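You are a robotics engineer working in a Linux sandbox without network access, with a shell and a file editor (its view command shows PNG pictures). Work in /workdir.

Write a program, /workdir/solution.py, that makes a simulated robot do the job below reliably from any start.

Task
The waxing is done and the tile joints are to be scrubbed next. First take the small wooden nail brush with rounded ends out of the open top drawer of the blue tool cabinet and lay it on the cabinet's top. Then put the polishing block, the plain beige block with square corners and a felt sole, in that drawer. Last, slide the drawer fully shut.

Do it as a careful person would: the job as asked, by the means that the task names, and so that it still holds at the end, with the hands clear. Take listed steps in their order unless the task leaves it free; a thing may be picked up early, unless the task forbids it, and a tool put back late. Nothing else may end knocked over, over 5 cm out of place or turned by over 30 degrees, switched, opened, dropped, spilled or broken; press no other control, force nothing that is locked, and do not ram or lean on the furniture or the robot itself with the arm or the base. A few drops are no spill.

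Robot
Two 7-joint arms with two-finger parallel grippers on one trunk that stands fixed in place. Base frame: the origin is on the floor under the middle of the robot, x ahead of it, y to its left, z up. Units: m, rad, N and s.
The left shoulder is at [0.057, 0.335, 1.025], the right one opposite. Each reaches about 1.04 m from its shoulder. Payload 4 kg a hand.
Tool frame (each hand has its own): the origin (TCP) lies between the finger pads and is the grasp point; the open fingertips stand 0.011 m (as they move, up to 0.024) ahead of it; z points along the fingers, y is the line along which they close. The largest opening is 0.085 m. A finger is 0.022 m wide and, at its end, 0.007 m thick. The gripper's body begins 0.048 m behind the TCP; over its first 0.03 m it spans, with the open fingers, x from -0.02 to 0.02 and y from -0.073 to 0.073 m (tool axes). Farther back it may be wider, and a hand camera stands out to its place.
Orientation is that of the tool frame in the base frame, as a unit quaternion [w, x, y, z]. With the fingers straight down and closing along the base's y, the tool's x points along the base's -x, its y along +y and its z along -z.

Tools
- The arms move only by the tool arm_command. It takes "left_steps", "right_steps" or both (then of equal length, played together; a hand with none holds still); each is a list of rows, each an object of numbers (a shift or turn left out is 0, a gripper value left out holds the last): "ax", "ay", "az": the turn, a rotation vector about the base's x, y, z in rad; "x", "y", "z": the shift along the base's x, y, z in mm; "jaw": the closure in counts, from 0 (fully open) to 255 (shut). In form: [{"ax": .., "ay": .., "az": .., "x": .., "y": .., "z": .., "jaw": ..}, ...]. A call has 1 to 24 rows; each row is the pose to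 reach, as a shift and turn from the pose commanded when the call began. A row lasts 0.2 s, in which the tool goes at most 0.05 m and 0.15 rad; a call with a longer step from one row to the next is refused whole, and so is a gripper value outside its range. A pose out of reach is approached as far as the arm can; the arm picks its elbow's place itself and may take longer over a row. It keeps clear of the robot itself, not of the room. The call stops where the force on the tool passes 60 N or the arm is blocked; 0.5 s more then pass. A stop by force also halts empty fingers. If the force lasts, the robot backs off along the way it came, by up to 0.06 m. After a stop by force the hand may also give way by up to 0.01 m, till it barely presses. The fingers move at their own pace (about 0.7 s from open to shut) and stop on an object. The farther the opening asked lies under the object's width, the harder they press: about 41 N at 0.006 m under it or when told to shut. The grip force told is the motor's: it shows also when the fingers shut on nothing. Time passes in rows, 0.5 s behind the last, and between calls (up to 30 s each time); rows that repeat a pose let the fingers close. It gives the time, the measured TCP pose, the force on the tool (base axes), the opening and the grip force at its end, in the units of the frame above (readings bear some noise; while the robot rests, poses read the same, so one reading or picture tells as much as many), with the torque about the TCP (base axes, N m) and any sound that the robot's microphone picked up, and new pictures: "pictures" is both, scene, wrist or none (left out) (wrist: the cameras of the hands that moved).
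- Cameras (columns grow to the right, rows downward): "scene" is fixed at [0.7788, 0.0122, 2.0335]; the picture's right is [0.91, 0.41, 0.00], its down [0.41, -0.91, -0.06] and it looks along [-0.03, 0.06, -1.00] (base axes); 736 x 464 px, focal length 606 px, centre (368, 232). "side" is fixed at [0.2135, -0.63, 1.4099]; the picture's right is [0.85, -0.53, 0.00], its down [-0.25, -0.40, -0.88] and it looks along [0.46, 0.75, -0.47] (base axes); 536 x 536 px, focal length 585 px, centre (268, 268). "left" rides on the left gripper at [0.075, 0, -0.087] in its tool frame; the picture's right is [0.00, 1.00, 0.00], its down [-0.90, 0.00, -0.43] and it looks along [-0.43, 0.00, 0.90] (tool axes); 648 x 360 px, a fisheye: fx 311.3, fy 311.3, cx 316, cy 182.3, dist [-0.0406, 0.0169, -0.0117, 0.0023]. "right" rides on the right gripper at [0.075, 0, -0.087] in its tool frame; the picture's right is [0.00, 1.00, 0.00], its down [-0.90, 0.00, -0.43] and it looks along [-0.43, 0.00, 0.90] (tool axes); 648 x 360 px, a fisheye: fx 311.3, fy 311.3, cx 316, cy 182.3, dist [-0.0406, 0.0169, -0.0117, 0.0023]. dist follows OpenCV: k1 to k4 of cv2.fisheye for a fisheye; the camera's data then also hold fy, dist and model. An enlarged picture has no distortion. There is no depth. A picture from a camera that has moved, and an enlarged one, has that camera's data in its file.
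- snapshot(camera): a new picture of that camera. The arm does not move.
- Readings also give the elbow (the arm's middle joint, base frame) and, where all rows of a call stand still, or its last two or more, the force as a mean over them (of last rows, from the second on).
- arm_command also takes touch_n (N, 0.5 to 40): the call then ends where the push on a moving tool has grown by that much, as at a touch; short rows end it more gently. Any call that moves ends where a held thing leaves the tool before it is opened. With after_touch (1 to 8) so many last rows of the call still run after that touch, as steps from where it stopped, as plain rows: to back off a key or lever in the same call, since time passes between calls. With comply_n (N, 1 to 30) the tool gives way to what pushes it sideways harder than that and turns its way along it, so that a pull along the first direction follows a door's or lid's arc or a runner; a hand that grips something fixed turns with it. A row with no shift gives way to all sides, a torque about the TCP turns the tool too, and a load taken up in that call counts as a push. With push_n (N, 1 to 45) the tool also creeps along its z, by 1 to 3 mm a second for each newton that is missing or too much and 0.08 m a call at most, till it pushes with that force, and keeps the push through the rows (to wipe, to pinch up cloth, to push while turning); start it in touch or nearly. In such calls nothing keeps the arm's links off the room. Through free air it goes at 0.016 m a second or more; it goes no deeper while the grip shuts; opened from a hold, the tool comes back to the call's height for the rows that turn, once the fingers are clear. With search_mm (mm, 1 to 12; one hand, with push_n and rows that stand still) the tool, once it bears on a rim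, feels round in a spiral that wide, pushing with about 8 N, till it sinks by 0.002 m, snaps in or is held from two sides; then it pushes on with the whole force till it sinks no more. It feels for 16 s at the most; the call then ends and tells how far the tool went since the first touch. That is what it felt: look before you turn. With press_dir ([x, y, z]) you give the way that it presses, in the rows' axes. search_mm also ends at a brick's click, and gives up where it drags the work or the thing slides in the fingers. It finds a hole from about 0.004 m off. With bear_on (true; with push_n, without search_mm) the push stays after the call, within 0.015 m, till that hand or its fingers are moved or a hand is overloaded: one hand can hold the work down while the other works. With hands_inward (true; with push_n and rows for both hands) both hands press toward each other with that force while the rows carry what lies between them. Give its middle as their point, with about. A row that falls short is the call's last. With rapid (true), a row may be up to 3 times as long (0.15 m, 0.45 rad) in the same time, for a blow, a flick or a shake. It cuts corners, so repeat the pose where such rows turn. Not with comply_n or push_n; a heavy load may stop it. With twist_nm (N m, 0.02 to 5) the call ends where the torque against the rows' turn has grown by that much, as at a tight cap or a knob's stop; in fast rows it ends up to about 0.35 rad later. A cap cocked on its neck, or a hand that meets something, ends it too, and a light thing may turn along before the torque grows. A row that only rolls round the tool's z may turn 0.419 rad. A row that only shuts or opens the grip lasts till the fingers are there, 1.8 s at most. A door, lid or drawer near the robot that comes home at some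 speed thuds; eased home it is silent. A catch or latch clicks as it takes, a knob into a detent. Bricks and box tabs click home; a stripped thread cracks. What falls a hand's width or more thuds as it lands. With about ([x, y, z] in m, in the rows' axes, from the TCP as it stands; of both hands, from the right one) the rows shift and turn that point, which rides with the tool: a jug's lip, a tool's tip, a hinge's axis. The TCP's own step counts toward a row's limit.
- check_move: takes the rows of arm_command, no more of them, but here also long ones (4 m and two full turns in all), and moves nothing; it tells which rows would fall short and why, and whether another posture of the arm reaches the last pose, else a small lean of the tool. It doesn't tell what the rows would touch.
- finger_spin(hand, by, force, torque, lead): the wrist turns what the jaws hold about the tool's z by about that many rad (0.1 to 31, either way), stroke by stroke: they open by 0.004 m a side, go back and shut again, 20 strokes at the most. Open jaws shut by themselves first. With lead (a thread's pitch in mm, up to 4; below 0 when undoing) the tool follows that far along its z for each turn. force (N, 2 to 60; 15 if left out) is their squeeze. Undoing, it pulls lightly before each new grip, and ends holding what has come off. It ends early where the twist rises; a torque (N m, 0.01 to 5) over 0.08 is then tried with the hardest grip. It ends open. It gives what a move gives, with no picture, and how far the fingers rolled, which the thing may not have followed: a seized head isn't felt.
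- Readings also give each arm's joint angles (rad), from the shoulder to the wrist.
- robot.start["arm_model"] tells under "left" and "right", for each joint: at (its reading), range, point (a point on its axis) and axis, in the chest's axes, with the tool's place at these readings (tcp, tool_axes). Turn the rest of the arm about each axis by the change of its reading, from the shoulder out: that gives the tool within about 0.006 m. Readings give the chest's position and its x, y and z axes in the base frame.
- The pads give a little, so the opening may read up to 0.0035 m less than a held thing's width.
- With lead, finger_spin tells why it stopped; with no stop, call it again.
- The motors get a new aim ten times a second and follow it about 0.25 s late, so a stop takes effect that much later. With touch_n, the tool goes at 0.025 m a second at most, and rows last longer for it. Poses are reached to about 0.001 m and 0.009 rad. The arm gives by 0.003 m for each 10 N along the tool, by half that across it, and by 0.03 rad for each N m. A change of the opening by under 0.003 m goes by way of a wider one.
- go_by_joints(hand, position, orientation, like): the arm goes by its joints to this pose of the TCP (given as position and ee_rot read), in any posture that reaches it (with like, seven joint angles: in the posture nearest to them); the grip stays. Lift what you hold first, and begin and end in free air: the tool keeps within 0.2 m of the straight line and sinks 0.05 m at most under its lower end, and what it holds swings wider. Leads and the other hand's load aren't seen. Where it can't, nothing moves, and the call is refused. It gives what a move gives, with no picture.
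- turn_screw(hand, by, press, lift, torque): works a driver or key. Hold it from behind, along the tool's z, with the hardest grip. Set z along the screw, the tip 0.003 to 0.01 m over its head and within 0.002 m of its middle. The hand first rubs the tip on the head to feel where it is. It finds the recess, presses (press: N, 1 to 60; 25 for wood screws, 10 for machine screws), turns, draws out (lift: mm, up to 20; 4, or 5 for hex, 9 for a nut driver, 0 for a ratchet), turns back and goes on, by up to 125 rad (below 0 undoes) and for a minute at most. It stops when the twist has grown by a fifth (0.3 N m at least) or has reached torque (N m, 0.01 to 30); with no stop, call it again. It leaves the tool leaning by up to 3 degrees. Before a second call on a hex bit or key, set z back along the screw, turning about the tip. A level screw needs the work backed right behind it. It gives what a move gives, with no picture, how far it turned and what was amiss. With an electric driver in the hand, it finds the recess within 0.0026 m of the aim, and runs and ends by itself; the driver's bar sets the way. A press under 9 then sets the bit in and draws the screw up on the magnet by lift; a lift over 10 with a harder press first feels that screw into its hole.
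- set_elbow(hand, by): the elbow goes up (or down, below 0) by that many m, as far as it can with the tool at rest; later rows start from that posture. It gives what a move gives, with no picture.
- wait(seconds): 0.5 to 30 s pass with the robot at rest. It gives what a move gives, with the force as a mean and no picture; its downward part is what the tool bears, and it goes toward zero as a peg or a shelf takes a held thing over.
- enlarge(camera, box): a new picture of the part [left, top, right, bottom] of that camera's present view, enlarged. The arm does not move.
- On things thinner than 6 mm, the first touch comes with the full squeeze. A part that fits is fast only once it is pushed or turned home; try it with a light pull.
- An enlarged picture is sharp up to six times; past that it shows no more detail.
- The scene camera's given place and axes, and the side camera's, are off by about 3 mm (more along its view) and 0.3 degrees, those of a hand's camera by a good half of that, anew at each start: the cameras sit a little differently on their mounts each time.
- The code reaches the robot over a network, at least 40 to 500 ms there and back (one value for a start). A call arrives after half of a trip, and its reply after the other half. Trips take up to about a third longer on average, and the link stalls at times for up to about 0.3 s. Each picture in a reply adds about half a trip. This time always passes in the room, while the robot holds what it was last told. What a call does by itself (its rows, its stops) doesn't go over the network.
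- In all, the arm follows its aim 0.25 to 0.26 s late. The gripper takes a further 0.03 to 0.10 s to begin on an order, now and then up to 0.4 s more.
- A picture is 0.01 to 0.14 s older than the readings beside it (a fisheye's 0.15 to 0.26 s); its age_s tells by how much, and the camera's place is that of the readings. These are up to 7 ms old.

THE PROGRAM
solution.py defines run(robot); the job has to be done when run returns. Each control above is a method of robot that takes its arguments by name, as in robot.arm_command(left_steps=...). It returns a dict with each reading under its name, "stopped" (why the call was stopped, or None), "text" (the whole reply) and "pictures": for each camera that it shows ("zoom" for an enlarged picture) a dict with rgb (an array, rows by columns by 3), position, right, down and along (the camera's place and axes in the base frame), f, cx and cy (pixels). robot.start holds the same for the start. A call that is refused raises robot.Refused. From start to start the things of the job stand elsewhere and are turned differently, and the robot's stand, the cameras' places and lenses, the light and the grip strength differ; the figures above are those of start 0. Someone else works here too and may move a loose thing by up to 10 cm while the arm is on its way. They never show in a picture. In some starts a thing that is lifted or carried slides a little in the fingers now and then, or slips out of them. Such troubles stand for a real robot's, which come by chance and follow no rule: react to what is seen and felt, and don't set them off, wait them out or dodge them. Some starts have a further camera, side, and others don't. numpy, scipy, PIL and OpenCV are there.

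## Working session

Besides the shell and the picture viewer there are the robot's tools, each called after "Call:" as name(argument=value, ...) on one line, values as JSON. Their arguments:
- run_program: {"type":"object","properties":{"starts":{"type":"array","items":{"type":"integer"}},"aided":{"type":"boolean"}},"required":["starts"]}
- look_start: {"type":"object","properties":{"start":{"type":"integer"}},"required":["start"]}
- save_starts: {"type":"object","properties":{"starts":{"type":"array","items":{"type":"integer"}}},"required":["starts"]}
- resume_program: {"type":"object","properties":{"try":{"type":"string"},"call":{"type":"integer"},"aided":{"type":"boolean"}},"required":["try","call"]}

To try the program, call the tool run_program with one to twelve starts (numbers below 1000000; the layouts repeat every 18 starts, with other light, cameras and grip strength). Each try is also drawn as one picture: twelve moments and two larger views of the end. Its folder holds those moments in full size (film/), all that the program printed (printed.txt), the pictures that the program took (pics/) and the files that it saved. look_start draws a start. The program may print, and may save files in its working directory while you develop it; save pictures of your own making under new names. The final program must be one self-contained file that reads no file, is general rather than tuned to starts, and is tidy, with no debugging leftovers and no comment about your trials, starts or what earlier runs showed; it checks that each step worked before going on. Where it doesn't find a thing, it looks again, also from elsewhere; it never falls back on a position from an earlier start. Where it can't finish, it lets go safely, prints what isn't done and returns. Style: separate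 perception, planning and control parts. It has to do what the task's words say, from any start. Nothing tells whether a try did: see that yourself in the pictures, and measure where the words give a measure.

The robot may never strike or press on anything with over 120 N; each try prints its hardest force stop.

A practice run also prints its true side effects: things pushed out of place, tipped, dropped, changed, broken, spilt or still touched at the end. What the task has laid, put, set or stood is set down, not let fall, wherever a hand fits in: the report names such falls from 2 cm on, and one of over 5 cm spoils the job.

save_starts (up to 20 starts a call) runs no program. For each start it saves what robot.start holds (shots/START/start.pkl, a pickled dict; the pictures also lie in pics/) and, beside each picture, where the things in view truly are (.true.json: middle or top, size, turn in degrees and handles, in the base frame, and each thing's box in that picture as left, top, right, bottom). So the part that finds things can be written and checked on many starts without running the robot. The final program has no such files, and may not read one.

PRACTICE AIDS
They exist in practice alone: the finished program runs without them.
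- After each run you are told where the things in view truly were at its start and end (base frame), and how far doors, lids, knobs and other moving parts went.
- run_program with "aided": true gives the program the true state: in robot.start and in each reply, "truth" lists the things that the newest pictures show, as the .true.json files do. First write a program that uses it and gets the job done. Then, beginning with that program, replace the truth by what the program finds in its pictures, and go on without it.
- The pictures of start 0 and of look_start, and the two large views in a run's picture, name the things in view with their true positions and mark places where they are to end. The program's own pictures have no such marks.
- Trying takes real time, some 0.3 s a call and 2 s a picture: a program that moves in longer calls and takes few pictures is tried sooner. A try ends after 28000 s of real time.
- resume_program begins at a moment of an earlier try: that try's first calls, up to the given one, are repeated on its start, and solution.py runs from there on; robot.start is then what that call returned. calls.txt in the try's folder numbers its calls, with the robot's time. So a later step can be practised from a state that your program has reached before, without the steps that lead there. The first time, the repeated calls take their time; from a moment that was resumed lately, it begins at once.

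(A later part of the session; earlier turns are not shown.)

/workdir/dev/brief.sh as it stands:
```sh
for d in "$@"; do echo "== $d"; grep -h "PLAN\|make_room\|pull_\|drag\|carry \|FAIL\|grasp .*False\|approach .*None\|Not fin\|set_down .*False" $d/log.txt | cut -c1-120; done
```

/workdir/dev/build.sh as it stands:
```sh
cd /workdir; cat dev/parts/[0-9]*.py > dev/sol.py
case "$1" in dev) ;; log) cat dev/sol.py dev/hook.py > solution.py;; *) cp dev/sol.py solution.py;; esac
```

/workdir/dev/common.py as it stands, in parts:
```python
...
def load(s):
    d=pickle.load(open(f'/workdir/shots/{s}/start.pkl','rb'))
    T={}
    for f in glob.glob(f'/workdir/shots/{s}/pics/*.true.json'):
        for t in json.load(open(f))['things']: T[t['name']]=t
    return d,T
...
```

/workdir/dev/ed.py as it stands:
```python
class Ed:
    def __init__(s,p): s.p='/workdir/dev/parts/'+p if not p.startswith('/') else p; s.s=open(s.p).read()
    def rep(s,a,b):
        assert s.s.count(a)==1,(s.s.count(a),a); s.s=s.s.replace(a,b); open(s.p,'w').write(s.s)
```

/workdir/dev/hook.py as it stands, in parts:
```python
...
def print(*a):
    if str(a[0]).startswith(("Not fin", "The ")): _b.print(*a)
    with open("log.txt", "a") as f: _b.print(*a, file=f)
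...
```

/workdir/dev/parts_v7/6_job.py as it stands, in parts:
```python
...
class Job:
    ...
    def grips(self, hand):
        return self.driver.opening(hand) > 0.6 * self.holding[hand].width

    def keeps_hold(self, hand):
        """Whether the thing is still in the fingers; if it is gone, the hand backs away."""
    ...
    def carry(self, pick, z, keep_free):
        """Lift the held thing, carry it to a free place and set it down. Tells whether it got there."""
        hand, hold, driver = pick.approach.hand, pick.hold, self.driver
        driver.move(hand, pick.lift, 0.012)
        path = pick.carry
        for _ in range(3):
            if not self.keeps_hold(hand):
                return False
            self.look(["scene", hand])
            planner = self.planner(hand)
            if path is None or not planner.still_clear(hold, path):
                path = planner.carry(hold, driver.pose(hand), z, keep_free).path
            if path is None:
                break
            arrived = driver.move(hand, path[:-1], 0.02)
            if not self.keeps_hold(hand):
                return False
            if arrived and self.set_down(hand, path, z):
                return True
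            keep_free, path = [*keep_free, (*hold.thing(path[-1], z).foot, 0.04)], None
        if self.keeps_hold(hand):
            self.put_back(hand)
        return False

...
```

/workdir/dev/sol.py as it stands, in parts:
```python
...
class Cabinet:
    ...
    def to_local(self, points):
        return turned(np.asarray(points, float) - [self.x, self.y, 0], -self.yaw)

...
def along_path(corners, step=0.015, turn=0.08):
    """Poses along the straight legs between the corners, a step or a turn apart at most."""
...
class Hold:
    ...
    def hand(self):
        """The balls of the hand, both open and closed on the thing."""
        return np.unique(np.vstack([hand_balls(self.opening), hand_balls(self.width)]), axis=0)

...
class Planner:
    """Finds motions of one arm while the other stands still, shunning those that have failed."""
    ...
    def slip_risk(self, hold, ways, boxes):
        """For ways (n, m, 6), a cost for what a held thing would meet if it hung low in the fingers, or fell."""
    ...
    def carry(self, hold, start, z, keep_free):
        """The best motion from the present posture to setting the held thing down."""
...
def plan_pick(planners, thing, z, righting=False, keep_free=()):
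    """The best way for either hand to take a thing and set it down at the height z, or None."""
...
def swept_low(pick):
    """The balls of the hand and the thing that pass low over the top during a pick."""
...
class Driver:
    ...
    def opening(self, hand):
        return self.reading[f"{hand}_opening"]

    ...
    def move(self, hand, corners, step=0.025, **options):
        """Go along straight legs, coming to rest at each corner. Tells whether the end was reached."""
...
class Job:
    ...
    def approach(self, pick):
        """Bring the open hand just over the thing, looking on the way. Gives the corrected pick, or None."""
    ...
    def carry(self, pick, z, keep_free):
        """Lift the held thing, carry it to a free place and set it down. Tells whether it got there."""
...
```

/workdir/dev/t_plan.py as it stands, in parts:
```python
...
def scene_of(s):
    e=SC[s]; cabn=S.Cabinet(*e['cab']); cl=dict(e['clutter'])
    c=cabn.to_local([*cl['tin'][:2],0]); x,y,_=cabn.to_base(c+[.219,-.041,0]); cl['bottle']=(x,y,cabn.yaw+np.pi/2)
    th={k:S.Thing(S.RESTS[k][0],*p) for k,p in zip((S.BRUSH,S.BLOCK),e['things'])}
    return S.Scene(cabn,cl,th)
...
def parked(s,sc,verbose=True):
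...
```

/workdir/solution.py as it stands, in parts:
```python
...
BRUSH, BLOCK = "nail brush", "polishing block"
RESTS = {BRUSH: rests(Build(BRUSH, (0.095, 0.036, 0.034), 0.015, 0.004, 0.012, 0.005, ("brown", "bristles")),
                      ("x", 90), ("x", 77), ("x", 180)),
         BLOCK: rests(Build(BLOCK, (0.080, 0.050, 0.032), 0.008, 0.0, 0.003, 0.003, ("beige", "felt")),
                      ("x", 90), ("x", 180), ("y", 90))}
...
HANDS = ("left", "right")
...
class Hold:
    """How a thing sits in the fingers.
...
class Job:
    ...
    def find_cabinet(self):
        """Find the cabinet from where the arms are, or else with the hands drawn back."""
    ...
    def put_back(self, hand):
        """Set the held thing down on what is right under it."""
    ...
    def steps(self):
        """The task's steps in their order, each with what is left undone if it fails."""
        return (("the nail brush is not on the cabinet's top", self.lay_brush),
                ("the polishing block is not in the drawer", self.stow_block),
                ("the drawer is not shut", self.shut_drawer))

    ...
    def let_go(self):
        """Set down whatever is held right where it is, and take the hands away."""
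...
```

```bash
cd /workdir/dev && export OMP_NUM_THREADS=1 && cat > t_route2.py <<'EOF'
from t_plan import *
import cProfile,pstats
s=int(sys.argv[1])
sc=scene_of(s); A,J=parked(s,sc,False)
PL=lambda: [S.Planner(h,A,J,sc) for h in S.HANDS]
orig=S.Planner.route
calls=[]
def route(self,start,end,hold,boxes):
    t=time.process_time(); v,c=orig(self,start,end,hold,boxes)
    path=np.array([start,*v,end]); risk=self.slip_risk(hold,S.along_path(v)[None],boxes)[0]
    calls.append((self.hand[0],round(c,2),round(risk,2),round(time.process_time()-t,2))); return v,c
S.Planner.route=route
b=S.plan_pick(PL(),sc.things[S.BLOCK],S.FLOOR_Z); print(len(calls),calls); calls.clear()
r=S.plan_pick(PL(),sc.things[S.BRUSH],S.MAT_Z,False,S.swept_low(b) if b else ()); print(len(calls),calls)
np.set_printoptions(precision=3,suppress=True)
print(r.cost, r.approach.cost); print(np.column_stack([sc.cabinet.to_local(r.carry[:,:3]),r.carry[:,3:]]))
EOF
(python t_route2.py 2 > /tmp/a.txt 2>&1 &  python t_route2.py 10 > /tmp/b.txt 2>&1; wait); cat /tmp/a.txt /tmp/b.txt | sed 's/np.float64//g'
```

```text
10 [('l', (0.24), (0.0), 0.01), ('l', (0.18), (0.0), 0.01), ('l', (0.19), (0.0), 0.01), ('l', (0.18), (0.0), 0.01), ('l', (0.2), (0.0), 0.01), ('l', (0.4), (0.0), 0.09), ('l', (0.44), (0.0), 0.09), ('l', (0.43), (0.0), 0.09), ('l', (0.46), (0.0), 0.09), ('l', (0.19), (0.0), 0.01)]
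41 [('r', (0.73), (0.0), 0.01), ('r', (0.34), (0.01), 0.16), ('r', (0.44), (0.0), 0.15), ('r', (0.43), (0.0), 0.16), ('r', (0.79), (0.0), 0.01), ('r', (0.55), (0.0), 0.01), ('r', (0.74), (0.0), 0.16), ('r', (0.74), (0.0), 0.16), ('r', (0.35), (0.0), 0.09), ('r', (0.21), (0.0), 0.01), ('r', (0.7), (0.0), 0.15), ('r', (0.65), (0.0), 0.13), ('r', (0.35), (0.0), 0.01), ('r', (0.32), (0.0), 0.01), ('r', (0.95), (0.02), 0.16), ('r', (1.07), (0.0), 0.16), ('r', (0.82), (0.0), 0.16), ('r', (0.76), (0.0), 0.17), ('r', (0.74), (0.0), 0.09), ('r', (1.49), (0.0), 0.01), ('r', (0.37), (0.0), 0.13), ('r', (0.83), (0.0), 0.09), ('r', (0.75), (0.0), 0.15), ('r', (0.79), (0.0), 0.16), ('r', (0.75), (0.04), 0.17), ('r', (0.65), (0.0), 0.09), ('r', (0.23), (0.0), 0.09), ('r', (0.71), (0.0), 0.09), ('r', inf, (0.0), 0.17), ('r', (0.38), (0.0), 0.09), ('r', (0.19), (0.0), 0.01), ('r', (1.53), (0.0), 0.16), ('r', (1.63), (0.53), 0.17), ('r', (0.26), (0.0), 0.09), ('r', (0.37), (0.0), 0.09), ('r', (0.28), (0.0), 0.16), ('r', (0.36), (0.0), 0.09), ('l', (1.07), (0.0), 0.14), ('l', (1.05), (0.0), 0.15), ('r', (1.01), (0.0), 0.15), ('r', (0.9), (0.0), 0.17)]
3.2535317992611548 0.41005362147027197
[[-0.39  -0.139  0.916  2.112  0.785  0.   ]
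 [-0.404 -0.115  1.05   2.112  0.785  0.   ]
 [-0.304 -0.031  1.046  1.508  0.785  0.   ]
 [-0.204  0.054  1.042  0.905  0.785  0.   ]
 [-0.171  0.015  1.025  0.905  0.785  0.   ]
 [-0.171  0.015  0.988  0.905  0.785  0.   ]]
79 [('r', (0.22), (0.0), 0.1), ('r', (0.22), (0.0), 0.01), ('r', (0.22), (0.0), 0.1), ('r', (0.22), (0.0), 0.01), ('r', (0.23), (0.0), 0.1), ('r', (0.35), (0.0), 0.14), ('r', (0.3), (0.0), 0.19), ('r', (0.36), (0.0), 0.1), ('r', (0.24), (0.0), 0.15), ('r', (0.25), (0.0), 0.1), ('r', (0.21), (0.0), 0.1), ('r', (0.22), (0.0), 0.01), ('r', (0.26), (0.0), 0.1), ('r', (0.19), (0.0), 0.1), ('r', (0.22), (0.0), 0.01), ('r', (0.26), (0.0), 0.14), ('r', (0.13), (0.0), 0.01), ('r', (0.21), (0.0), 0.1), ('r', (0.13), (0.0), 0.01), ('r', (0.25), (0.0), 0.11), ('r', (0.29), (0.0), 0.11), ('r', (0.3), (0.0), 0.1), ('r', (0.19), (0.0), 0.1), ('r', (0.23), (0.0), 0.1), ('r', (0.13), (0.0), 0.01), ('r', (0.48), (0.0), 0.19), ('r', (0.48), (0.0), 0.1), ('r', (0.47), (0.0), 0.1), ('r', (0.43), (0.03), 0.1), ('r', (0.24), (0.0), 0.1), ('r', (0.23), (0.0), 0.15), ('r', (0.18), (0.0), 0.01), ('r', (0.3), (0.0), 0.1), ('r', (0.21), (0.0), 0.1), ('r', (0.26), (0.0), 0.11), ('r', (0.32), (0.0), 0.11), ('r', (0.45), (0.0), 0.1), ('r', (0.49), (0.0), 0.11), ('r', (0.27), (0.0), 0.1), ('r', (0.18), (0.0), 0.01), ('r', (0.16), (0.0), 0.01), ('r', (0.18), (0.0), 0.01), ('r', (0.21), (0.0), 0.01), ('r', (0.22), (0.0), 0.14), ('r', (0.22), (0.0), 0.01), ('r', (0.24), (0.0), 0.1), ('r', (0.35), (0.0), 0.11), ('r', (0.24), (0.0), 0.11), ('r', (0.18), (0.0), 0.01), ('r', (0.43), (0.0), 0.11), ('r', (0.59), (0.0), 0.19), ('r', (0.51), (0.0), 0.1), ('r', (0.47), (0.0), 0.11), ('r', (0.26), (0.06), 0.11), ('r', (0.34), (0.0), 0.11), ('r', (0.45), (0.0), 0.1), ('r', (0.49), (0.0), 0.1),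 ('r', (0.16), (0.0), 0.01), ('r', (0.21), (0.0), 0.01), ('r', (0.32), (0.0), 0.1), ('r', (0.18), (0.0), 0.01), ('r', (0.21), (0.0), 0.1), ('r', (0.32), (0.0), 0.1), ('r', (0.27), (0.0), 0.1), ('r', (0.21), (0.0), 0.01), ('r', (0.19), (0.0), 0.1), ('r', (0.3), (0.0), 0.1), ('r', (0.23), (0.0), 0.14), ('r', (0.21), (0.0), 0.1), ('r', (0.22), (0.0), 0.1), ('r', (0.16), (0.0), 0.01), ('r', (0.16), (0.0), 0.01), ('r', (0.19), (0.0), 0.01), ('r', (0.18), (0.0), 0.01), ('r', (0.22), (0.0), 0.1), ('r', (0.29), (0.0), 0.1), ('r', (0.35), (0.0), 0.18), ('r', (0.18), (0.0), 0.01), ('r', (0.27), (0.0), 0.1)]
108 [('l', (1.45), (0.09), 0.21), ('l', (1.69), (0.32), 0.21), ('l', (0.67), (0.3), 0.21), ('l', inf, (0.31), 0.2), ('l', (0.56), (0.1), 0.21), ('l', (0.72), (0.38), 0.22), ('l', (0.92), (0.0), 0.01), ('l', (1.1), (0.44), 0.2), ('l', (0.91), (0.0), 0.01), ('l', inf, (0.34), 0.21), ('l', (0.75), (0.29), 0.19), ('l', inf, (0.12), 0.19), ('l', (0.86), (0.37), 0.2), ('l', (1.03), (0.33), 0.2), ('l', (0.88), (0.0), 0.01), ('l', inf, (0.07), 0.19), ('l', (0.69), (0.26), 0.19), ('l', (1.74), (0.32), 0.21), ('l', (0.83), (0.44), 0.21), ('l', (1.13), (0.22), 0.21), ('l', inf, (0.42), 0.2), ('l', (0.68), (0.27), 0.21), ('l', inf, (0.46), 0.19), ('l', (0.58), (0.02), 0.18), ('l', (1.14), (0.2), 0.19), ('l', inf, (0.31), 0.19), ('l', (0.49), (0.01), 0.19), ('r', (0.64), (0.23), 0.19), ('r', (0.78), (0.34), 0.2), ('r', (0.82), (0.38), 0.2), ('r', (0.81), (0.51), 0.21), ('r', (0.76), (0.46), 0.21), ('r', (0.59), (0.26), 0.2), ('r', (0.77), (0.43), 0.21), ('r', (0.82), (0.47), 0.21), ('r', (0.75), (0.44), 0.2), ('r', (0.66), (0.27), 0.21), ('r', (0.87), (0.5), 0.21), ('r', (0.8), (0.46), 0.21), ('r', (0.72), (0.35), 0.21), ('r', (0.66), (0.33), 0.2), ('r', (0.77), (0.38), 0.21), ('r', (0.58),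 (0.12), 0.2), ('r', (0.98), (0.51), 0.21), ('r', (0.79), (0.26), 0.2), ('r', (0.76), (0.45), 0.2), ('r', (0.78), (0.75), 0.2), ('r', (0.79), (0.5), 0.21), ('r', (0.82), (0.5), 0.22), ('r', (0.79), (0.32), 0.21), ('r', (0.72), (0.37), 0.19), ('r', (0.93), (0.32), 0.21), ('r', (0.85), (0.5), 0.21), ('r', (0.98), (0.61), 0.22), ('r', (0.82), (0.45), 0.22), ('r', (0.73), (0.39), 0.21), ('r', (0.91), (0.46), 0.19), ('r', (0.93), (0.45), 0.2), ('r', (0.67), (0.29), 0.2), ('r', (0.79), (0.31), 0.2), ('r', (0.73), (0.34), 0.21), ('r', (1.06), (0.69), 0.21), ('r', (0.74), (0.36), 0.2), ('r', (0.88), (0.46), 0.2), ('r', (0.83), (0.49), 0.21), ('r', (1.1), (0.39), 0.2), ('r', (0.79), (0.34), 0.2), ('r', (0.85), (0.54), 0.21), ('r', (0.77), (0.42), 0.21), ('r', (1.18), (0.67), 0.21), ('r', (0.83), (0.48), 0.21), ('r', (0.73), (0.38), 0.21), ('r', (0.83), (0.5), 0.22), ('r', (0.94), (0.49), 0.21), ('r', (0.79), (0.68), 0.19), ('r', (0.65), (0.23), 0.19), ('r', (0.86), (0.45), 0.2), ('r', (0.72), (0.33), 0.2), ('r', (0.84), (0.49), 0.21), ('r', (0.68), (0.26), 0.2), ('r', (0.76), (0.28), 0.2), ('r', (0.66), (0.2), 0.2), ('r', (0.88), (0.46), 0.18), ('r', (0.9), (0.47), 0.2), ('r', (0.92), (0.45), 0.2), ('r', (0.91), (0.44), 0.19), ('r', (0.72), (0.36), 0.19), ('r', (0.8), (0.46), 0.18), ('r', (0.89), (0.48), 0.2), ('r', (1.05), (0.19), 0.19), ('r', (0.72), (0.32), 0.19), ('r', (0.82), (0.46), 0.2), ('r', (0.86), (0.31), 0.18), ('r', (1.34), (0.43), 0.19), ('r', (0.83), (0.48), 0.19), ('r', (0.51), (0.18), 0.19), ('r', (0.86), (0.33), 0.2), ('r', (1.2), (0.3), 0.19), ('r', (0.81), (0.44), 0.19), ('r', (1.13), (0.43), 0.2), ('r', (1.03), (0.54), 0.2), ('r', (0.82), (0.49), 0.19), ('r', (0.74), (0.33), 0.2), ('r', (1.09), (1.0), 0.18), ('r', (0.63), (0.28), 0.19), ('r', (1.37), (0.34),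 0.19), ('r', (0.81), (0.45), 0.19), ('r', (0.85), (0.22), 0.18)]
1.4509866671746763 0.21426238509874992
[[-0.384 -0.199  0.917  1.187  0.524  0.   ]
 [-0.463 -0.163  1.076  1.187  0.524  0.   ]
 [-0.394 -0.124  1.069  0.669  0.524  0.   ]
 [-0.153 -0.094  1.063  0.151  0.524  0.   ]
 [-0.029 -0.138  1.025  0.151  0.524  0.   ]
 [-0.029 -0.138  0.989  0.151  0.524  0.   ]]
```

```bash
cd /workdir/dev && export OMP_NUM_THREADS=1 && python - <<'EOF'
from ed import Ed
e=Ed('6_job.py')
e.rep('''            arrived = driver.move(hand, path[:-1], 0.02)
            if not self.keeps_hold(hand):
''','''            arrived = driver.move(hand, path[:2], 0.02)
            if self.grips(hand) and driver.opening(hand) < hold.width - 0.006:
                print(f"The {hold.name} has slid in the fingers and is set down to be taken anew.")
                driver.move(hand, path[:1], 0.012)
                break
            arrived = arrived and self.grips(hand) and driver.move(hand, path[2:-1], 0.02)
            if not self.keeps_hold(hand):
''')
EOF
cat hook.py; grep -n "opening" /workdir/runs/035_start436/log.txt | head -20; ls /workdir/runs | tail -20; sed -n 100,120p /workdir/runs/034_start436/calls.txt | cut -c1-220
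```

```text
# ---- dev logging (not in the final file) ----
import time as _time, pickle as _pickle
np.set_printoptions(precision=3, suppress=True, linewidth=200)
_S = {"truth": {}, "n": 0}
import builtins as _b
def print(*a):
    if str(a[0]).startswith(("Not fin", "The ")): _b.print(*a)
    with open("log.txt", "a") as f: _b.print(*a, file=f)
def _ri(t): return int(np.argmin([abs(r.up[2]-t.rest.up[2])+abs(r.size[2]-t.rest.size[2])*50 for r in RESTS[t.name]]))
def _loc(job, t):
    return f"{t.name[0].upper()}{_ri(t)} {job.scene.cabinet.to_local(t.foot)} yaw{np.degrees(t.yaw):.1f} q{t.quality:.2f}" + _err(t)
def _err(t):
    g = _S["truth"].get({"nail brush": "nail brush"}.get(t.name, "felt polishing block"))
    if not g: return ""
    return f" ERR({1000*(t.x-g['centre'][0]):.1f},{1000*(t.y-g['centre'][1]):.1f},{np.degrees(wrap(t.yaw-np.radians(g['yaw']),np.pi)):.1f})" + (f" z{g['centre'][2]} tilt{g.get('tilt')}" if g.get('tilt') else "")
def _desc(p):
    if p is None: return "NONE"
    g = p.approach.path[-1]; pl = p.carry[-1]
    return f"{p.approach.hand} c{p.cost:.1f} yaw{np.degrees(g[3]):.0f} sk{np.degrees(wrap(g[3]-p.thing.yaw,np.pi)):.0f} t{np.degrees(g[4]):.0f} r{np.degrees(g[5]):.0f} ah{p.hold.ahead*1000:.0f} z{(g[2]-p.thing.z)*1000:.0f} o{p.hold.opening*1000:.0f}{' SLIDE' * (len(p.lift) > 1)} -> {pl[:4]}"
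def _wrap(cls, name, after):
    f = getattr(cls, name)
    def g(self, *a, **k):
        t = _time.process_time(); r = f(self, *a, **k); after(self, r, _time.process_time() - t, *a); return r
    setattr(cls, name, g)
def _t(job): return f"[{job.driver.reading['time_s']:.0f}]"
_wrap(Job, "update", lambda j, r, t, v: print(_t(j), f"look{_S['n']} {t:.1f}s", [_loc(j, j.scene.things[n]) for n in sorted(r)], {n: j.scene.cabinet.to_local([*p[:2], 0])[:2].round(3).tolist() + [round(float(np.degrees(wrap(p[2] - j.scene.cabinet.yaw))))] for n, p in j.scene.clutter.items() if _S.get(n) != p and not _S.update({n: p})}))
_wrap(Job, "plan", lambda j, r, t, *a: print(_t(j), f"PLAN {t:.1f}s", _desc(r[0])))
_wrap(Job, "survey", lambda j, r, t: print(_t(j), "survey", j.scene.cabinet, {c: (round(1000 * (b.x - a.x), 1), round(1000 * (b.y - a.y), 1), round(1000 * h, 1)) for c, (b, h, a) in j.corrections.items()}))
for _n in ("approach", "grasp", "carry", "set_down", "pull_drawer", "make_room", "drag", "shut_drawer"):
    _wrap(Job, _n, lambda j, r, t, *a, _n=_n: print(_t(j), _n, f"{t:.0f}s ->", _desc(r) if isinstance(r, Pick) else r))
_wrap(Job, "travel", lambda j, r, t, h, q: r or print(_t(j), "TRAVEL FAILED", h, q, j.driver.joints(h)))
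_wrap(Driver, "jaws", lambda d, r, t, h, o: print(f"    jaws {h} {o:.3f} -> {r} F{d.reading[h+'_force']} grip {d.reading[h+'_grip_force']}"))
_wrap(Driver, "feel", lambda d, r, t, h, g, *a: print(f"    feel {r} miss {1000*(d.pose(h)[:3]-g[:3])} F{d.reading[h+'_force']} {(d.reading['stopped'] or '').replace('the force on the tool changed by as much as was asked','touch').split(';')[0]} open {d.opening(h)} {d.reading.get('heard') or ''}"))
_wrap(Driver, "play", lambda d, r, t, h, p: r or d.reading["stopped"] and "as much as was asked" in d.reading["stopped"] or print(f"    PLAY FAILED miss {1000*(d.pose(h)[:3]-p[-1,:3])} {d.reading['stopped']} open {d.opening(h)} F{d.reading[h+'_force']} q{d.joints(h)}", {k: v for k, v in d.reading.items() if "reach" in k or "short" in k}))
_wrap(Driver, "travel", lambda d, r, t, h, w: (not r or np.abs(d.joints(h) - w[-1]).max() > .1) and print(f"    travel {r} {len(w)} off {d.joints(h)-w[-1]} {d.reading['stopped']}"))
_md = measure_drawer
def measure_drawer(c, v, least=0.0):
    r = _md(c, v, least)
    if least == 0: print("    drawer", r)
    return r
def _picture(self, camera):
    if camera in HANDS: self.reading = self.robot.wait(seconds=0.5)
    o = self.robot.snapshot(camera=camera); tr = o.get("truth") or []
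    _S["truth"].update({t["name"]: t for t in (tr["things"] if isinstance(tr, dict) else tr)})
    return o["pictures"][camera]
Driver.picture = _picture
_view_init = View.__init__
def _vi(self, picture, robot_balls=()):
    _view_init(self, picture, robot_balls); self.raw = (picture, np.array(robot_balls))
View.__init__ = _vi
_upd = Job.update
def _update(self, views):
    sc = self.scene; _S["n"] += 1
    d = dict(cab=tuple(vars(sc.cabinet).values()), clutter=dict(sc.clutter), truth=dict(_S["truth"]), holding=[h.name for h in self.holding.values()],
             things={n: (_ri(t), t.x, t.y, t.z, t.yaw) for n, t in sc.things.items()}, turns={n: t.rest.turn.as_rotvec() for n, t in sc.things.items()}, reading={k: v for k, v in self.driver.reading.items() if k not in ("pictures", "arm_model")},
             views=[({**v.raw[0], "rgb": cv2.imencode(".png", np.asarray(v.raw[0]["rgb"]))[1], "position": v.eye, "right": v.axes[0], "down": v.axes[1], "along": v.axes[2]}, v.raw[1]) for v in views])
    _pickle.dump(d, open(f"look{_S['n']:02d}.pkl", "wb"))
    return _upd(self, views)
Job.update = _update
_mv = Driver.move
def _move(self, hand, corners, step=0.025, **options):
    if step == 0.02: print("    CARRY", " ".join(str(np.round(c[:5], 3)) for c in corners))
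    return _mv(self, hand, corners, step, **options)
Driver.move = _move
032_start432
032_start433
032_start434
032_start435
033_start426
034_start436
034_start437
034_start438
034_start439
034_start440
034_start441
034_start442
034_start443
034_start444
034_start445
034_start446
034_start448
035_start436
036_start436
037_start436
100 172.3 s arm_command
101 174.3 s arm_command
102 174.3 s snapshot
103 175.5 s wait
104 175.6 s snapshot
105 178.7 s arm_command
106 179.6 s arm_command
107 182.6 s arm_command
108 184.2 s arm_command
109 186.1 s arm_command
110 186.2 s snapshot
111 187.4 s wait
112 187.4 s snapshot
113 188.6 s arm_command
114 190.5 s arm_command
115 196.1 s arm_command
116 196.8 s arm_command
117 198.3 s arm_command
118 199.8 s arm_command
119 200.6 s arm_command
120 200.7 s snapshot
```

```bash
cd /workdir/dev && export OMP_NUM_THREADS=1 && python - <<'EOF'
from ed import Ed
e=Ed('6_job.py')
e.rep("driver.move(hand, path[2:-1], 0.02)","driver.move(hand, path[1:-1], 0.02)")
EOF
grep -v "def lay\|self.find_cabinet\|Job.lay_brush" resume.py > resume2.py; cat resume2.py; sh build.sh log; cat resume2.py >> ../solution.py; ls /workdir/runs/037_start436 /workdir/runs/036_start436; cat /workdir/runs/037_start436/printed.txt | head
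```

```text
# ---- dev: resume support ----
_run = run
def run(robot):
    s0 = _pickle.load(open("/workdir/shots/0/start.pkl", "rb"))
    if "arm_model" not in robot.start:
        robot.start["arm_model"] = s0["arm_model"]
    for k in ("chest position", "chest axes"):
        if k not in robot.start: robot.start[k] = robot.wait(seconds=0.5)[k]
    robot.start["pictures"] = {"scene": None}
    _run(robot)
/workdir/runs/036_start436:
calls.txt
film
film.png
printed.txt
solution.py

/workdir/runs/037_start436:
calls.txt
film
film.png
printed.txt
solution.py
time_s: 192.9
left_position: [0.0521, 0.6593, 1.3113]
left_ee_rot: [-0.098, 0.692, 0.709, 0.094]
left_force: [0.1, 0.0, -0.1]
left_wrist_torque: [0.02, 0.0, 0.02]
left_opening: 0.0851
left_grip_force: 0.0
left_joint angles: [-1.47, -0.054, 0.115, 1.075, 0.01, 1.848, -0.005]
left_elbow: [0.0514, 0.3087, 1.4471]
right_position: [0.7131, 0.1919, 1.041]
```

Call:
resume_program(try="034_start436", call=115)

```text
start 436: the program ran to its end; ended at 409 s after 136 calls; force stops 0; side effects: hand brush tipped; hand brush on the floor; wax was pushed out of place; hand brush was pushed out of place; picture: runs/038_start436/film.png
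truly, at the start (base frame, m): nail brush middle [0.548, 0.231, 0.869], turned 87.0 degrees; cabinet top top [0.918, 0.1, 0.96], turned -90.0 degrees; felt polishing block middle [0.803, 0.011, 0.976], turned 2.0 degrees; top cabinet drawer inside top [0.659, 0.1, 0.852], turned -90.0 degrees; top cabinet drawer middle [0.569, 0.1, 0.872], slid to 0.25 (shut 0.0, open 0.375); batch card middle [0.745, 0.3, 0.96], turned -90.0 degrees; paste wax tin middle [0.765, 0.12, 0.974], turned 0.0 degrees
truly, at the end (base frame, m): nail brush middle [0.78, 0.113, 0.978], turned -17.0 degrees; cabinet top top [0.918, 0.1, 0.96], turned -90.0 degrees; felt polishing block middle [0.809, -0.097, 0.868], turned -155.0 degrees; top cabinet drawer middle [0.819, 0.1, 0.872], slid to -0.0 (shut 0.0, open 0.375)
truly, parts that move: top cabinet drawer slides from 0 (shut) to 375 (open) mm: 250 at the start, -0 to 250.1 on the way, -0 at the end; second cabinet drawer slides from 0 (shut) to 375 (open) mm: 0 at the start, 0 to 0 on the way, 0 at the end; degreaser bottle trigger turns from 0 (shut) to 20 (open) degrees: -0 at the start, -0 to -0 on the way, -0 at the end; third cabinet drawer slides from 0 (shut) to 375 (open) mm: 0 at the start, 0 to 0 on the way, 0 at the end; fourth cabinet drawer slides from 0 (shut) to 375 (open) mm: 0 at the start, 0 to 0 on the way, 0 at the end
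The polishing block has slipped out of the fingers.
```

```bash
cd /workdir; sh dev/brief.sh runs/038_start436 | cut -c1-230 | head -70
```

```text
== runs/038_start436
[229] PLAN 5.7s left c0.1 yaw-5 sk0 t30 r0 ah4 z29 o69 -> [ 0.776  0.115  0.989 -0.298]
[278] carry 1s -> True
[282] PLAN 3.4s left c1.1 yaw-39 sk10 t45 r0 ah6 z26 o85 -> [ 0.605 -0.107  0.878 -0.683]
    PLAY FAILED miss [-0.514 -0.113  0.5  ] stopped in row 7 (left hand): the held thing left the tool; the commanded po
[316] carry 1s -> False
[317] PLAN 1.5s right c0.4 yaw139 sk0 t0 r0 ah0 z26 o75 -> [ 0.561 -0.096  0.878  0.447]
[369] carry 1s -> True
```

View /workdir/runs/038_start436/film.png

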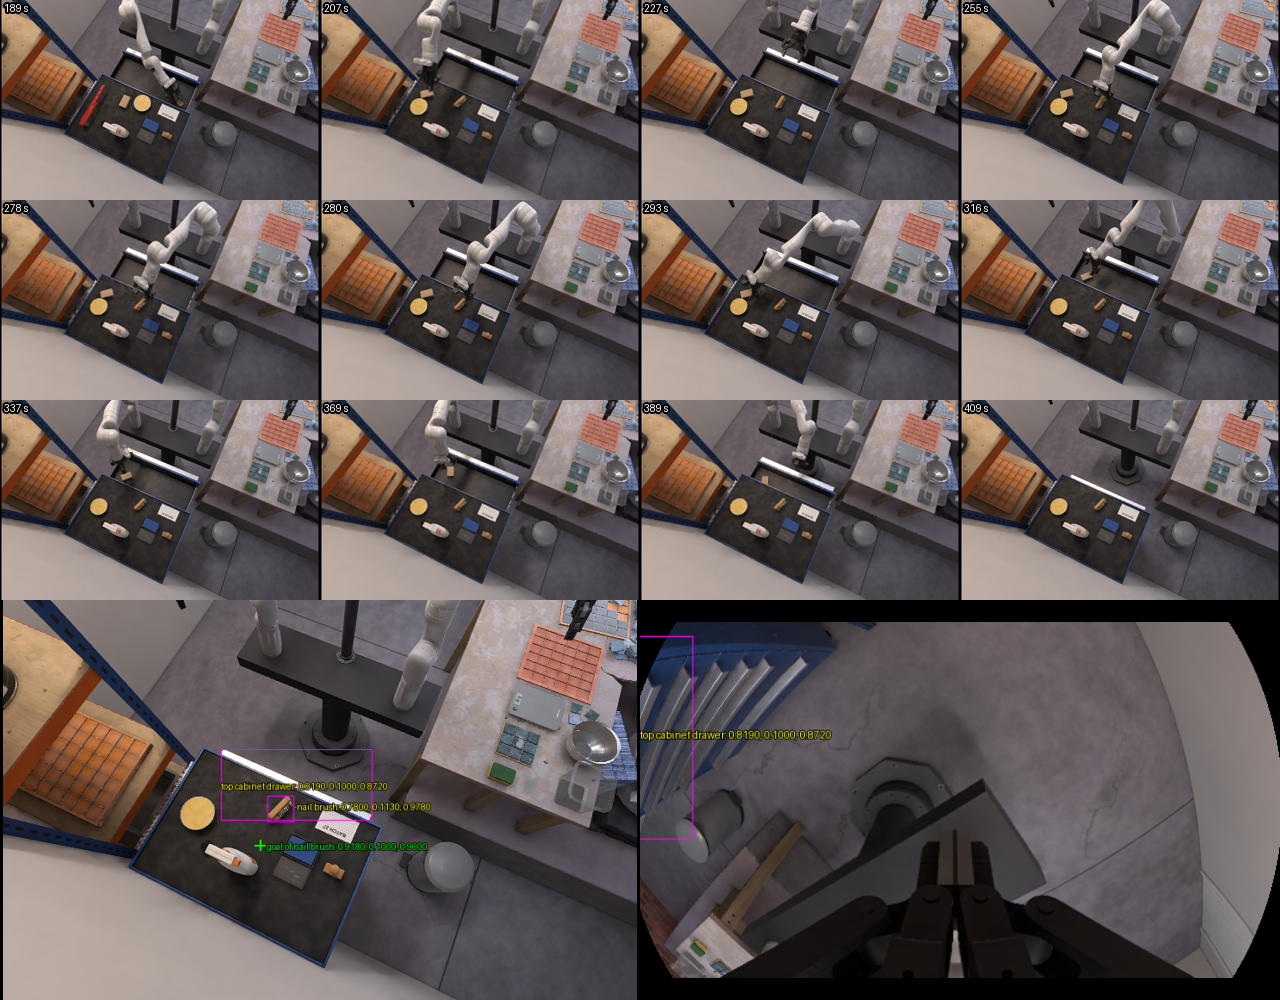

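```bash
cd /workdir/dev && cat > probe_slid.py <<'EOF'


# ---- dev: test of the put-back of a slid brush ----
def run(robot):
    s0 = _pickle.load(open("/workdir/shots/0/start.pkl", "rb"))
    if "arm_model" not in robot.start:
        robot.start["arm_model"] = s0["arm_model"]
    for k in ("chest position", "chest axes"):
        if k not in robot.start: robot.start[k] = robot.wait(seconds=0.5)[k]
    robot.start["pictures"] = {"scene": None}
    job = Job(robot)
    d = job.driver
    hand = min(HANDS, key=d.opening)
    pose = d.pose(hand)
    print("The state", hand, pose, d.opening(hand))
    job.find_cabinet()
    print("The place", job.scene.cabinet.to_local(pose[:3]), job.scene.things.keys())
    job.scene.things.pop(BRUSH, None)
    hold = Hold(RESTS[BRUSH][3], pose[4], 0.004, 0.01, 0.069)
    job.holding[hand] = hold
    low = pose.copy(); low[2] = 0.917
    if job.grips(hand) and d.opening(hand) < hold.width - 0.006:
        print("The brush has slid")
        d.move(hand, [low], 0.012)
        print("The low", d.pose(hand), d.opening(hand))
    if job.keeps_hold(hand):
        job.put_back(hand)
    for _, step in job.steps():
        step()
    job.let_go()
EOF
sh build.sh log; cat probe_slid.py >> ../solution.py
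```

```text
(no output)
```

Call:
resume_program(try="034_start436", call=114)

```text
start 436: the program ran to its end; ended at 440 s after 141 calls; force stops 0; side effects: none; picture: runs/039_start436/film.png
truly, at the start (base frame, m): nail brush middle [0.548, 0.231, 0.869], turned 87.0 degrees; cabinet top top [0.918, 0.1, 0.96], turned -90.0 degrees; felt polishing block middle [0.803, 0.011, 0.976], turned 2.0 degrees; top cabinet drawer inside top [0.659, 0.1, 0.852], turned -90.0 degrees; top cabinet drawer middle [0.569, 0.1, 0.872], slid to 0.25 (shut 0.0, open 0.375); batch card middle [0.745, 0.3, 0.96], turned -90.0 degrees; paste wax tin middle [0.765, 0.12, 0.974], turned 0.0 degrees
truly, at the end (base frame, m): nail brush middle [0.912, -0.051, 0.977], turned -2.0 degrees; cabinet top top [0.918, 0.1, 0.96], turned -90.0 degrees; felt polishing block middle [0.858, 0.04, 0.868], turned -28.0 degrees; top cabinet drawer middle [0.819, 0.1, 0.872], slid to -0.0 (shut 0.0, open 0.375)
truly, parts that move: top cabinet drawer slides from 0 (shut) to 375 (open) mm: 250 at the start, -0 to 250.1 on the way, -0 at the end; second cabinet drawer slides from 0 (shut) to 375 (open) mm: 0 at the start, 0 to 0 on the way, 0 at the end; degreaser bottle trigger turns from 0 (shut) to 20 (open) degrees: -0 at the start, -0 to -0 on the way, -0 at the end; third cabinet drawer slides from 0 (shut) to 375 (open) mm: 0 at the start, 0 to 0 on the way, 0 at the end; fourth cabinet drawer slides from 0 (shut) to 375 (open) mm: 0 at the start, 0 to 0 on the way, 0 at the end
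The state right [0.616 0.308 1.04  1.175 0.909 0.001] 0.0283
The place [-0.309  0.209  1.04 ] dict_keys(['polishing block', 'nail brush'])
The brush has slid
The low [0.618 0.308 0.916 1.174 0.912 0.003] 0.0283
The nail brush has slipped out of the fingers.
```

```bash
cd /workdir; cut -c1-250 runs/039_start436/log.txt | head -70
```

```text
The state right [0.616 0.308 1.04  1.175 0.909 0.001] 0.0283
[193] look1 3.5s ['N0 [-0.327  0.222  0.852] yaw84.4 q0.56', 'P0 [-0.115 -0.088  0.96 ] yaw181.6 q1.00'] {'tin': [-0.153, 0.021, 0], 'hand brush': [-0.007, -0.251, -1], 'card': [-0.171, 0.201, 91], 'ink pad': [-0.048, 0.123, 88], 'bottle': [0.068, -0
The place [-0.309  0.209  1.04 ] dict_keys(['polishing block', 'nail brush'])
The brush has slid
The low [0.618 0.308 0.916 1.174 0.912 0.003] 0.0283
    feel True miss [-0.2  0.6 55.9] F[-0.2, -0.8, 0.9] stopped in row 5 (right hand): touch open 0.0283 
    jaws right 0.069 -> 0.0684 F[-0.2, -0.3, -0.2] grip 0.1
[208] look2 1.8s ['N0 [-0.29   0.221  0.852] yaw67.6 q1.00', 'P0 [-0.115 -0.088  0.96 ] yaw181.7 q1.00'] {'tin': [-0.153, 0.021, 0], 'hand brush': [-0.007, -0.251, 0], 'card': [-0.171, 0.201, 91], 'ink pad': [-0.048, 0.123, 88], 'bottle': [0.068, -0.
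    travel True 1 off [ 0.13  -0.004  0.115  0.004  0.01  -0.002 -0.005] None
    travel True 2 off [ 0.141 -0.008  0.134  0.007  0.005 -0.004 -0.005] None
    jaws right 0.085 -> 0.0853 F[0.8, 0.0, -0.2] grip 0.1
[229] look3 2.2s ['N0 [-0.291  0.221  0.852] yaw67.4 q1.00', 'P0 [-0.114 -0.089  0.96 ] yaw181.6 q1.00'] {'tin': [-0.15, 0.021, 0], 'hand brush': [-0.007, -0.252, -1], 'card': [-0.171, 0.201, 91], 'ink pad': [-0.048, 0.129, 88], 'bottle': [0.068, -0.
[229] survey Cabinet(x=np.float64(0.9155657102819349), y=np.float64(0.09889081547256336), yaw=np.float64(-0.0013834891749421336), out=np.float64(0.24476864845629592)) {'scene': (np.float64(8.1), np.float64(-1.1), np.float64(0.4))}
[232] look4 0.3s ['N0 [-0.291  0.221  0.852] yaw67.0 q1.00', 'P0 [-0.114 -0.089  0.96 ] yaw181.7 q1.00'] {}
[232] PLAN 17.4s right c1.8 yaw67 sk0 t53 r0 ah6 z26 o61 -> [ 0.906 -0.051  0.986 -0.027]
    jaws right 0.061 -> 0.0605 F[0.6, 0.7, 1.2] grip 0.1
[261] look5 0.3s ['N0 [-0.291  0.221  0.852] yaw67.5 q1.00', 'P0 [-0.115 -0.088  0.96 ] yaw181.9 q1.00'] {}
[266] look6 0.7s ['N0 [-0.293  0.221  0.852] yaw68.1 q0.75', 'P0 [-0.115 -0.088  0.96 ] yaw181.8 q1.00'] {}
[268] approach 1s -> right c1.8 yaw69 sk0 t53 r0 ah6 z26 o61 -> [ 0.906 -0.051  0.986 -0.027]
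    feel False miss [-1.031  0.319  1.869] F[-0.8, 0.2, -0.1]  open 0.0605 
    jaws right 0.000 -> 0.0365 F[-0.1, 0.7, 0.3] grip 31.3
[275] grasp 0s -> True
[277] look7 0.2s ['P0 [-0.115 -0.088  0.96 ] yaw181.8 q1.00'] {}
    CARRY [0.613 0.296 0.914 1.212 0.916] [0.569 0.345 1.045 1.169 0.916]
    PLAY FAILED miss [-0.801 -0.958  1.169] stopped in row 1 (right hand): the held thing left the tool; the commanded pose is now the measured one open 0.0002 F[1.1, 0.4, 0.4] q[ 0.529  0.991 -0.375  1.161 -0.611  0.272  1.133] {}
The nail brush has slipped out of the fingers.
    jaws right 0.085 -> 0.0849 F[-0.4, 0.1, -0.2] grip 0.1
[282] carry 0s -> False
[283] look8 0.7s ['N0 [-0.293  0.211  0.852] yaw52.5 q0.96', 'P0 [-0.115 -0.088  0.96 ] yaw181.8 q1.00'] {}
[283] PLAN 17.4s right c1.7 yaw53 sk0 t53 r0 ah6 z26 o61 -> [ 0.906 -0.051  0.986 -0.027]
    jaws right 0.061 -> 0.0604 F[0.0, 0.1, -0.1] grip 0.0
[307] look9 0.3s ['N0 [-0.292  0.212  0.852] yaw52.1 q1.00', 'P0 [-0.115 -0.088  0.96 ] yaw181.8 q0.91'] {}
[312] look10 0.8s ['N0 [-0.292  0.213  0.852] yaw54.9 q0.73', 'P0 [-0.115 -0.088  0.96 ] yaw181.9 q1.00'] {}
[314] approach 1s -> right c1.7 yaw54 sk0 t53 r0 ah6 z26 o61 -> [ 0.906 -0.051  0.986 -0.027]
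    feel False miss [-1.167  0.864  0.469] F[0.2, -0.3, 0.1]  open 0.0604 
    jaws right 0.000 -> 0.0358 F[0.4, 0.9, -0.2] grip 31.6
[319] grasp 0s -> True
[322] look11 0.3s ['P0 [-0.115 -0.088  0.96 ] yaw182.0 q1.00'] {}
    CARRY [0.619 0.307 0.914 0.943 0.916] [0.584 0.278 1.054 0.916 0.916]
    CARRY [0.584 0.278 1.054 0.916 0.916] [0.471 0.015 1.076 0.445 0.916] [ 0.81  -0.084  1.065 -0.027  0.916] [ 0.906 -0.051  1.025 -0.027  0.916]
    feel True miss [ 0.486  0.334 22.069] F[-0.9, 0.3, 0.2] stopped in row 9 (right hand): touch open 0.0358 
    feel False miss [ 1.086 -0.166  4.469] F[-0.4, 0.3, 5.1]  open 0.0358 
    jaws right 0.061 -> 0.0608 F[0.7, 0.0, -0.3] grip 0.1
[345] set_down 0s -> True
[345] carry 0s -> True
[347] look12 0.7s ['N0 [-0.009 -0.149  0.96 ] yaw-1.7 q0.95', 'P0 [-0.115 -0.088  0.96 ] yaw181.5 q1.00'] {}
[349] look13 0.3s ['N0 [-0.008 -0.148  0.96 ] yaw-1.7 q0.91', 'P0 [-0.115 -0.088  0.96 ] yaw181.6 q1.00'] {}
[349] PLAN 2.4s left c1.4 yaw-18 sk-20 t30 r0 ah4 z27 o85 -> [ 0.606  0.041  0.879 -0.494]
[369] look14 0.3s ['N0 [-0.006 -0.147  0.96 ] yaw-2.2 q0.98', 'P0 [-0.113 -0.089  0.96 ] yaw181.6 q1.00'] {}
[374] look15 0.3s ['N0 [-0.006 -0.147  0.96 ] yaw-2.5 q0.95', 'P0 [-0.112 -0.089  0.96 ] yaw181.7 q1.00'] {}
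[375] approach 1s -> left c1.4 yaw-18 sk-20 t30 r0 ah4 z27 o85 -> [ 0.606  0.041  0.879 -0.494]
    feel False miss [-0.603  0.939 -0.422] F[-0.6, 0.1, 0.2]  open 0.0851 
    jaws left 0.000 -> 0.0497 F[1.4, 0.6, 2.4] grip 31.4
[380] grasp 0s -> True
[383] look16 0.3s ['N0 [-0.006 -0.147  0.96 ] yaw-2.4 q0.96'] {}
    CARRY [ 0.78   0.009  1.023 -0.319  0.524] [ 0.777  0.011  1.039 -0.32   0.524]
    CARRY [ 0.777  0.011  1.039 -0.32   0.524] [ 0.692  0.026  1.039 -0.407  0.524] [ 0.606  0.041  1.039 -0.494  0.524] [ 0.606  0.041  0.915 -0.494  0.524]
    feel True miss [ 0.307 -0.21  13.178] F[-0.6, 0.6, 0.0] stopped in row 12 (left hand): touch open 0.0497 
    jaws left 0.085 -> 0.0852 F[-0.4, 0.2, -0.6] grip 0.1
[400] set_down 0s -> True
[400] carry 0s -> True
[402] look17 0.3s ['N0 [-0.006 -0.147  0.96 ] yaw-1.8 q1.00', 'P0 [-0.309 -0.059  0.852] yaw-27.4 q1.00'] {}
    travel True 1 off [-0.158  0.006 -0.159 -0.004  0.002 -0.003 -0.003] None
    jaws left 0.000 -> 0.0 F[-1.0, -0.5, 0.2] grip 26.3
    feel False miss [-0.248  0.336 -0.612] F[-0.5, 1.1, -0.2]  open 0.0 
    feel True miss [-5.116 -0.173  0.988] F[-0.3, 0.7, 0.1] stopped in row 22 (left hand): touch open 0.0 click
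    drawer (0.0, np.float64(0.0543247992793719))
[432] shut_drawer 0s -> None
```

View /workdir/runs/039_start436/film.png

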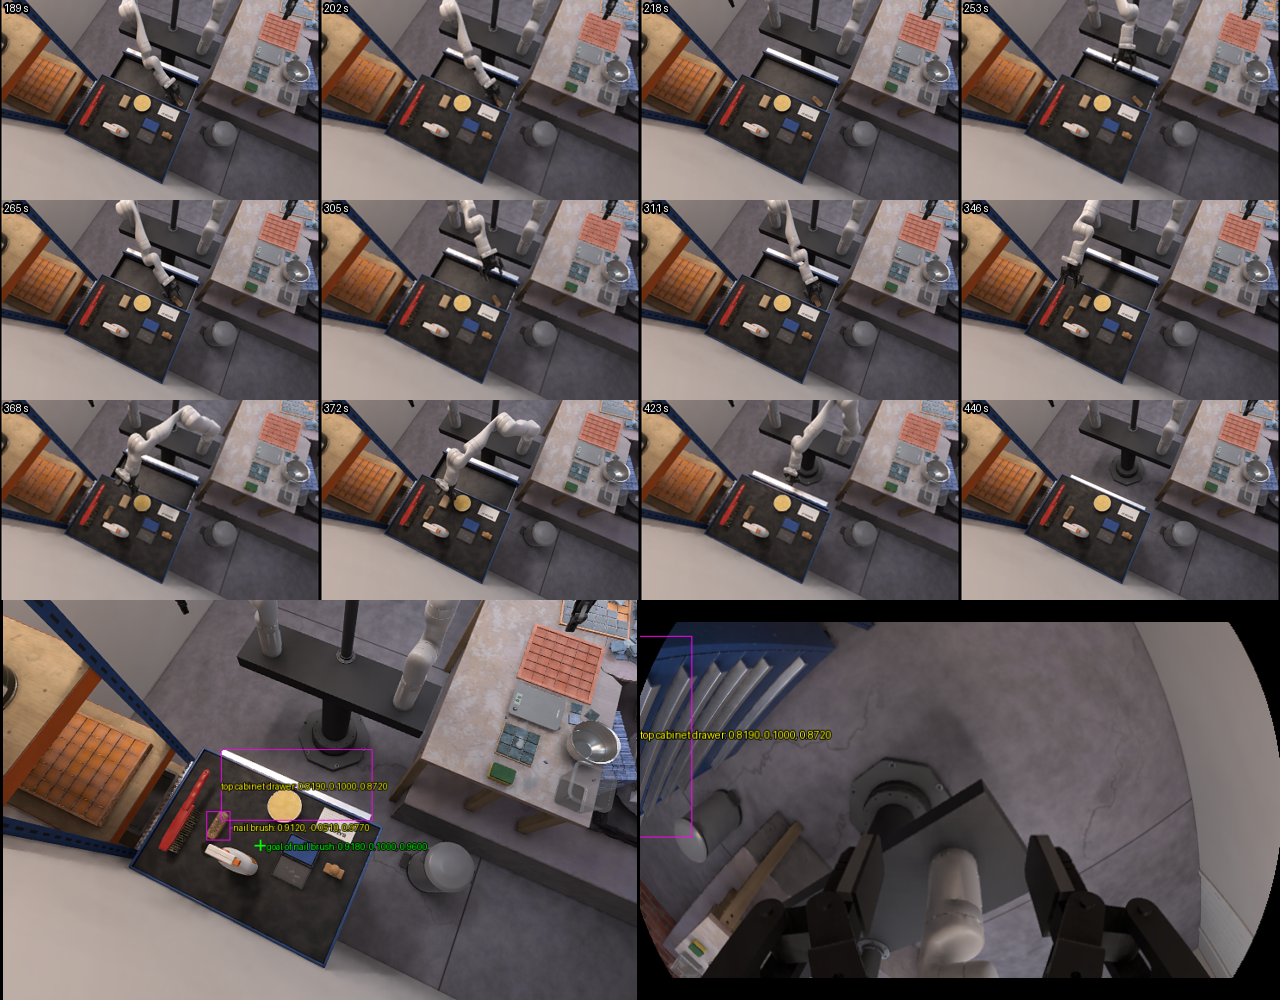

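```bash
cd /workdir && sh dev/build.sh && cp solution.py dev/final_v8.py && rm -rf dev/parts_v8 && cp -r dev/parts dev/parts_v8 && awk 'length>120' solution.py | wc -l; python -m pyflakes solution.py 2>&1 | head; cat dev/probe_tip.py
```

```text
0
python3.13: No module named pyflakes

# ---- dev probe: drop the block on purpose till it lies tipped, then go on as usual ----
_stow = Job.stow_block
def _probe(job):
    d = job.driver; rng = np.random.default_rng(int(1e4 * abs(job.scene.cabinet.x)) + SEED)
    for _ in range(7):
        thing = job.find(BLOCK)
        if thing.tipped: break
        pick, _ = job.plan(job.scene, BLOCK, FLOOR_Z)
        if pick is None: continue
        pick = job.approach(pick)
        if not (pick and job.grasp(pick)): continue
        hand = pick.approach.hand
        d.move(hand, [*pick.lift, pick.carry[1]], 0.02)
        if not job.keeps_hold(hand): continue
        p = d.pose(hand); p[2] = max(p[2], 1.04); d.move(hand, [p])
        cab = job.scene.cabinet
        p[:2] = cab.to_base([-0.35, 0.11 if hand == "left" else -0.13, 0])[:2]; p[3] = d.arms[hand].bearing(p); d.move(hand, [p])
        p[4] = -0.9 if pick.hold.tilt > 0.3 else 1.1; p[5] = rng.choice([0, 0.6, -0.6]); p[2] = 1.0; d.move(hand, [p])
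        d.jaws(hand, OPEN); del job.holding[hand]
        p[2] += 0.08; p[4:] = 0.3, 0; d.move(hand, [p]); job.way_back.pop(hand, None)
    print("PROBE DONE")
    _stow(job)
Job.stow_block = _probe
SEED = 0
```

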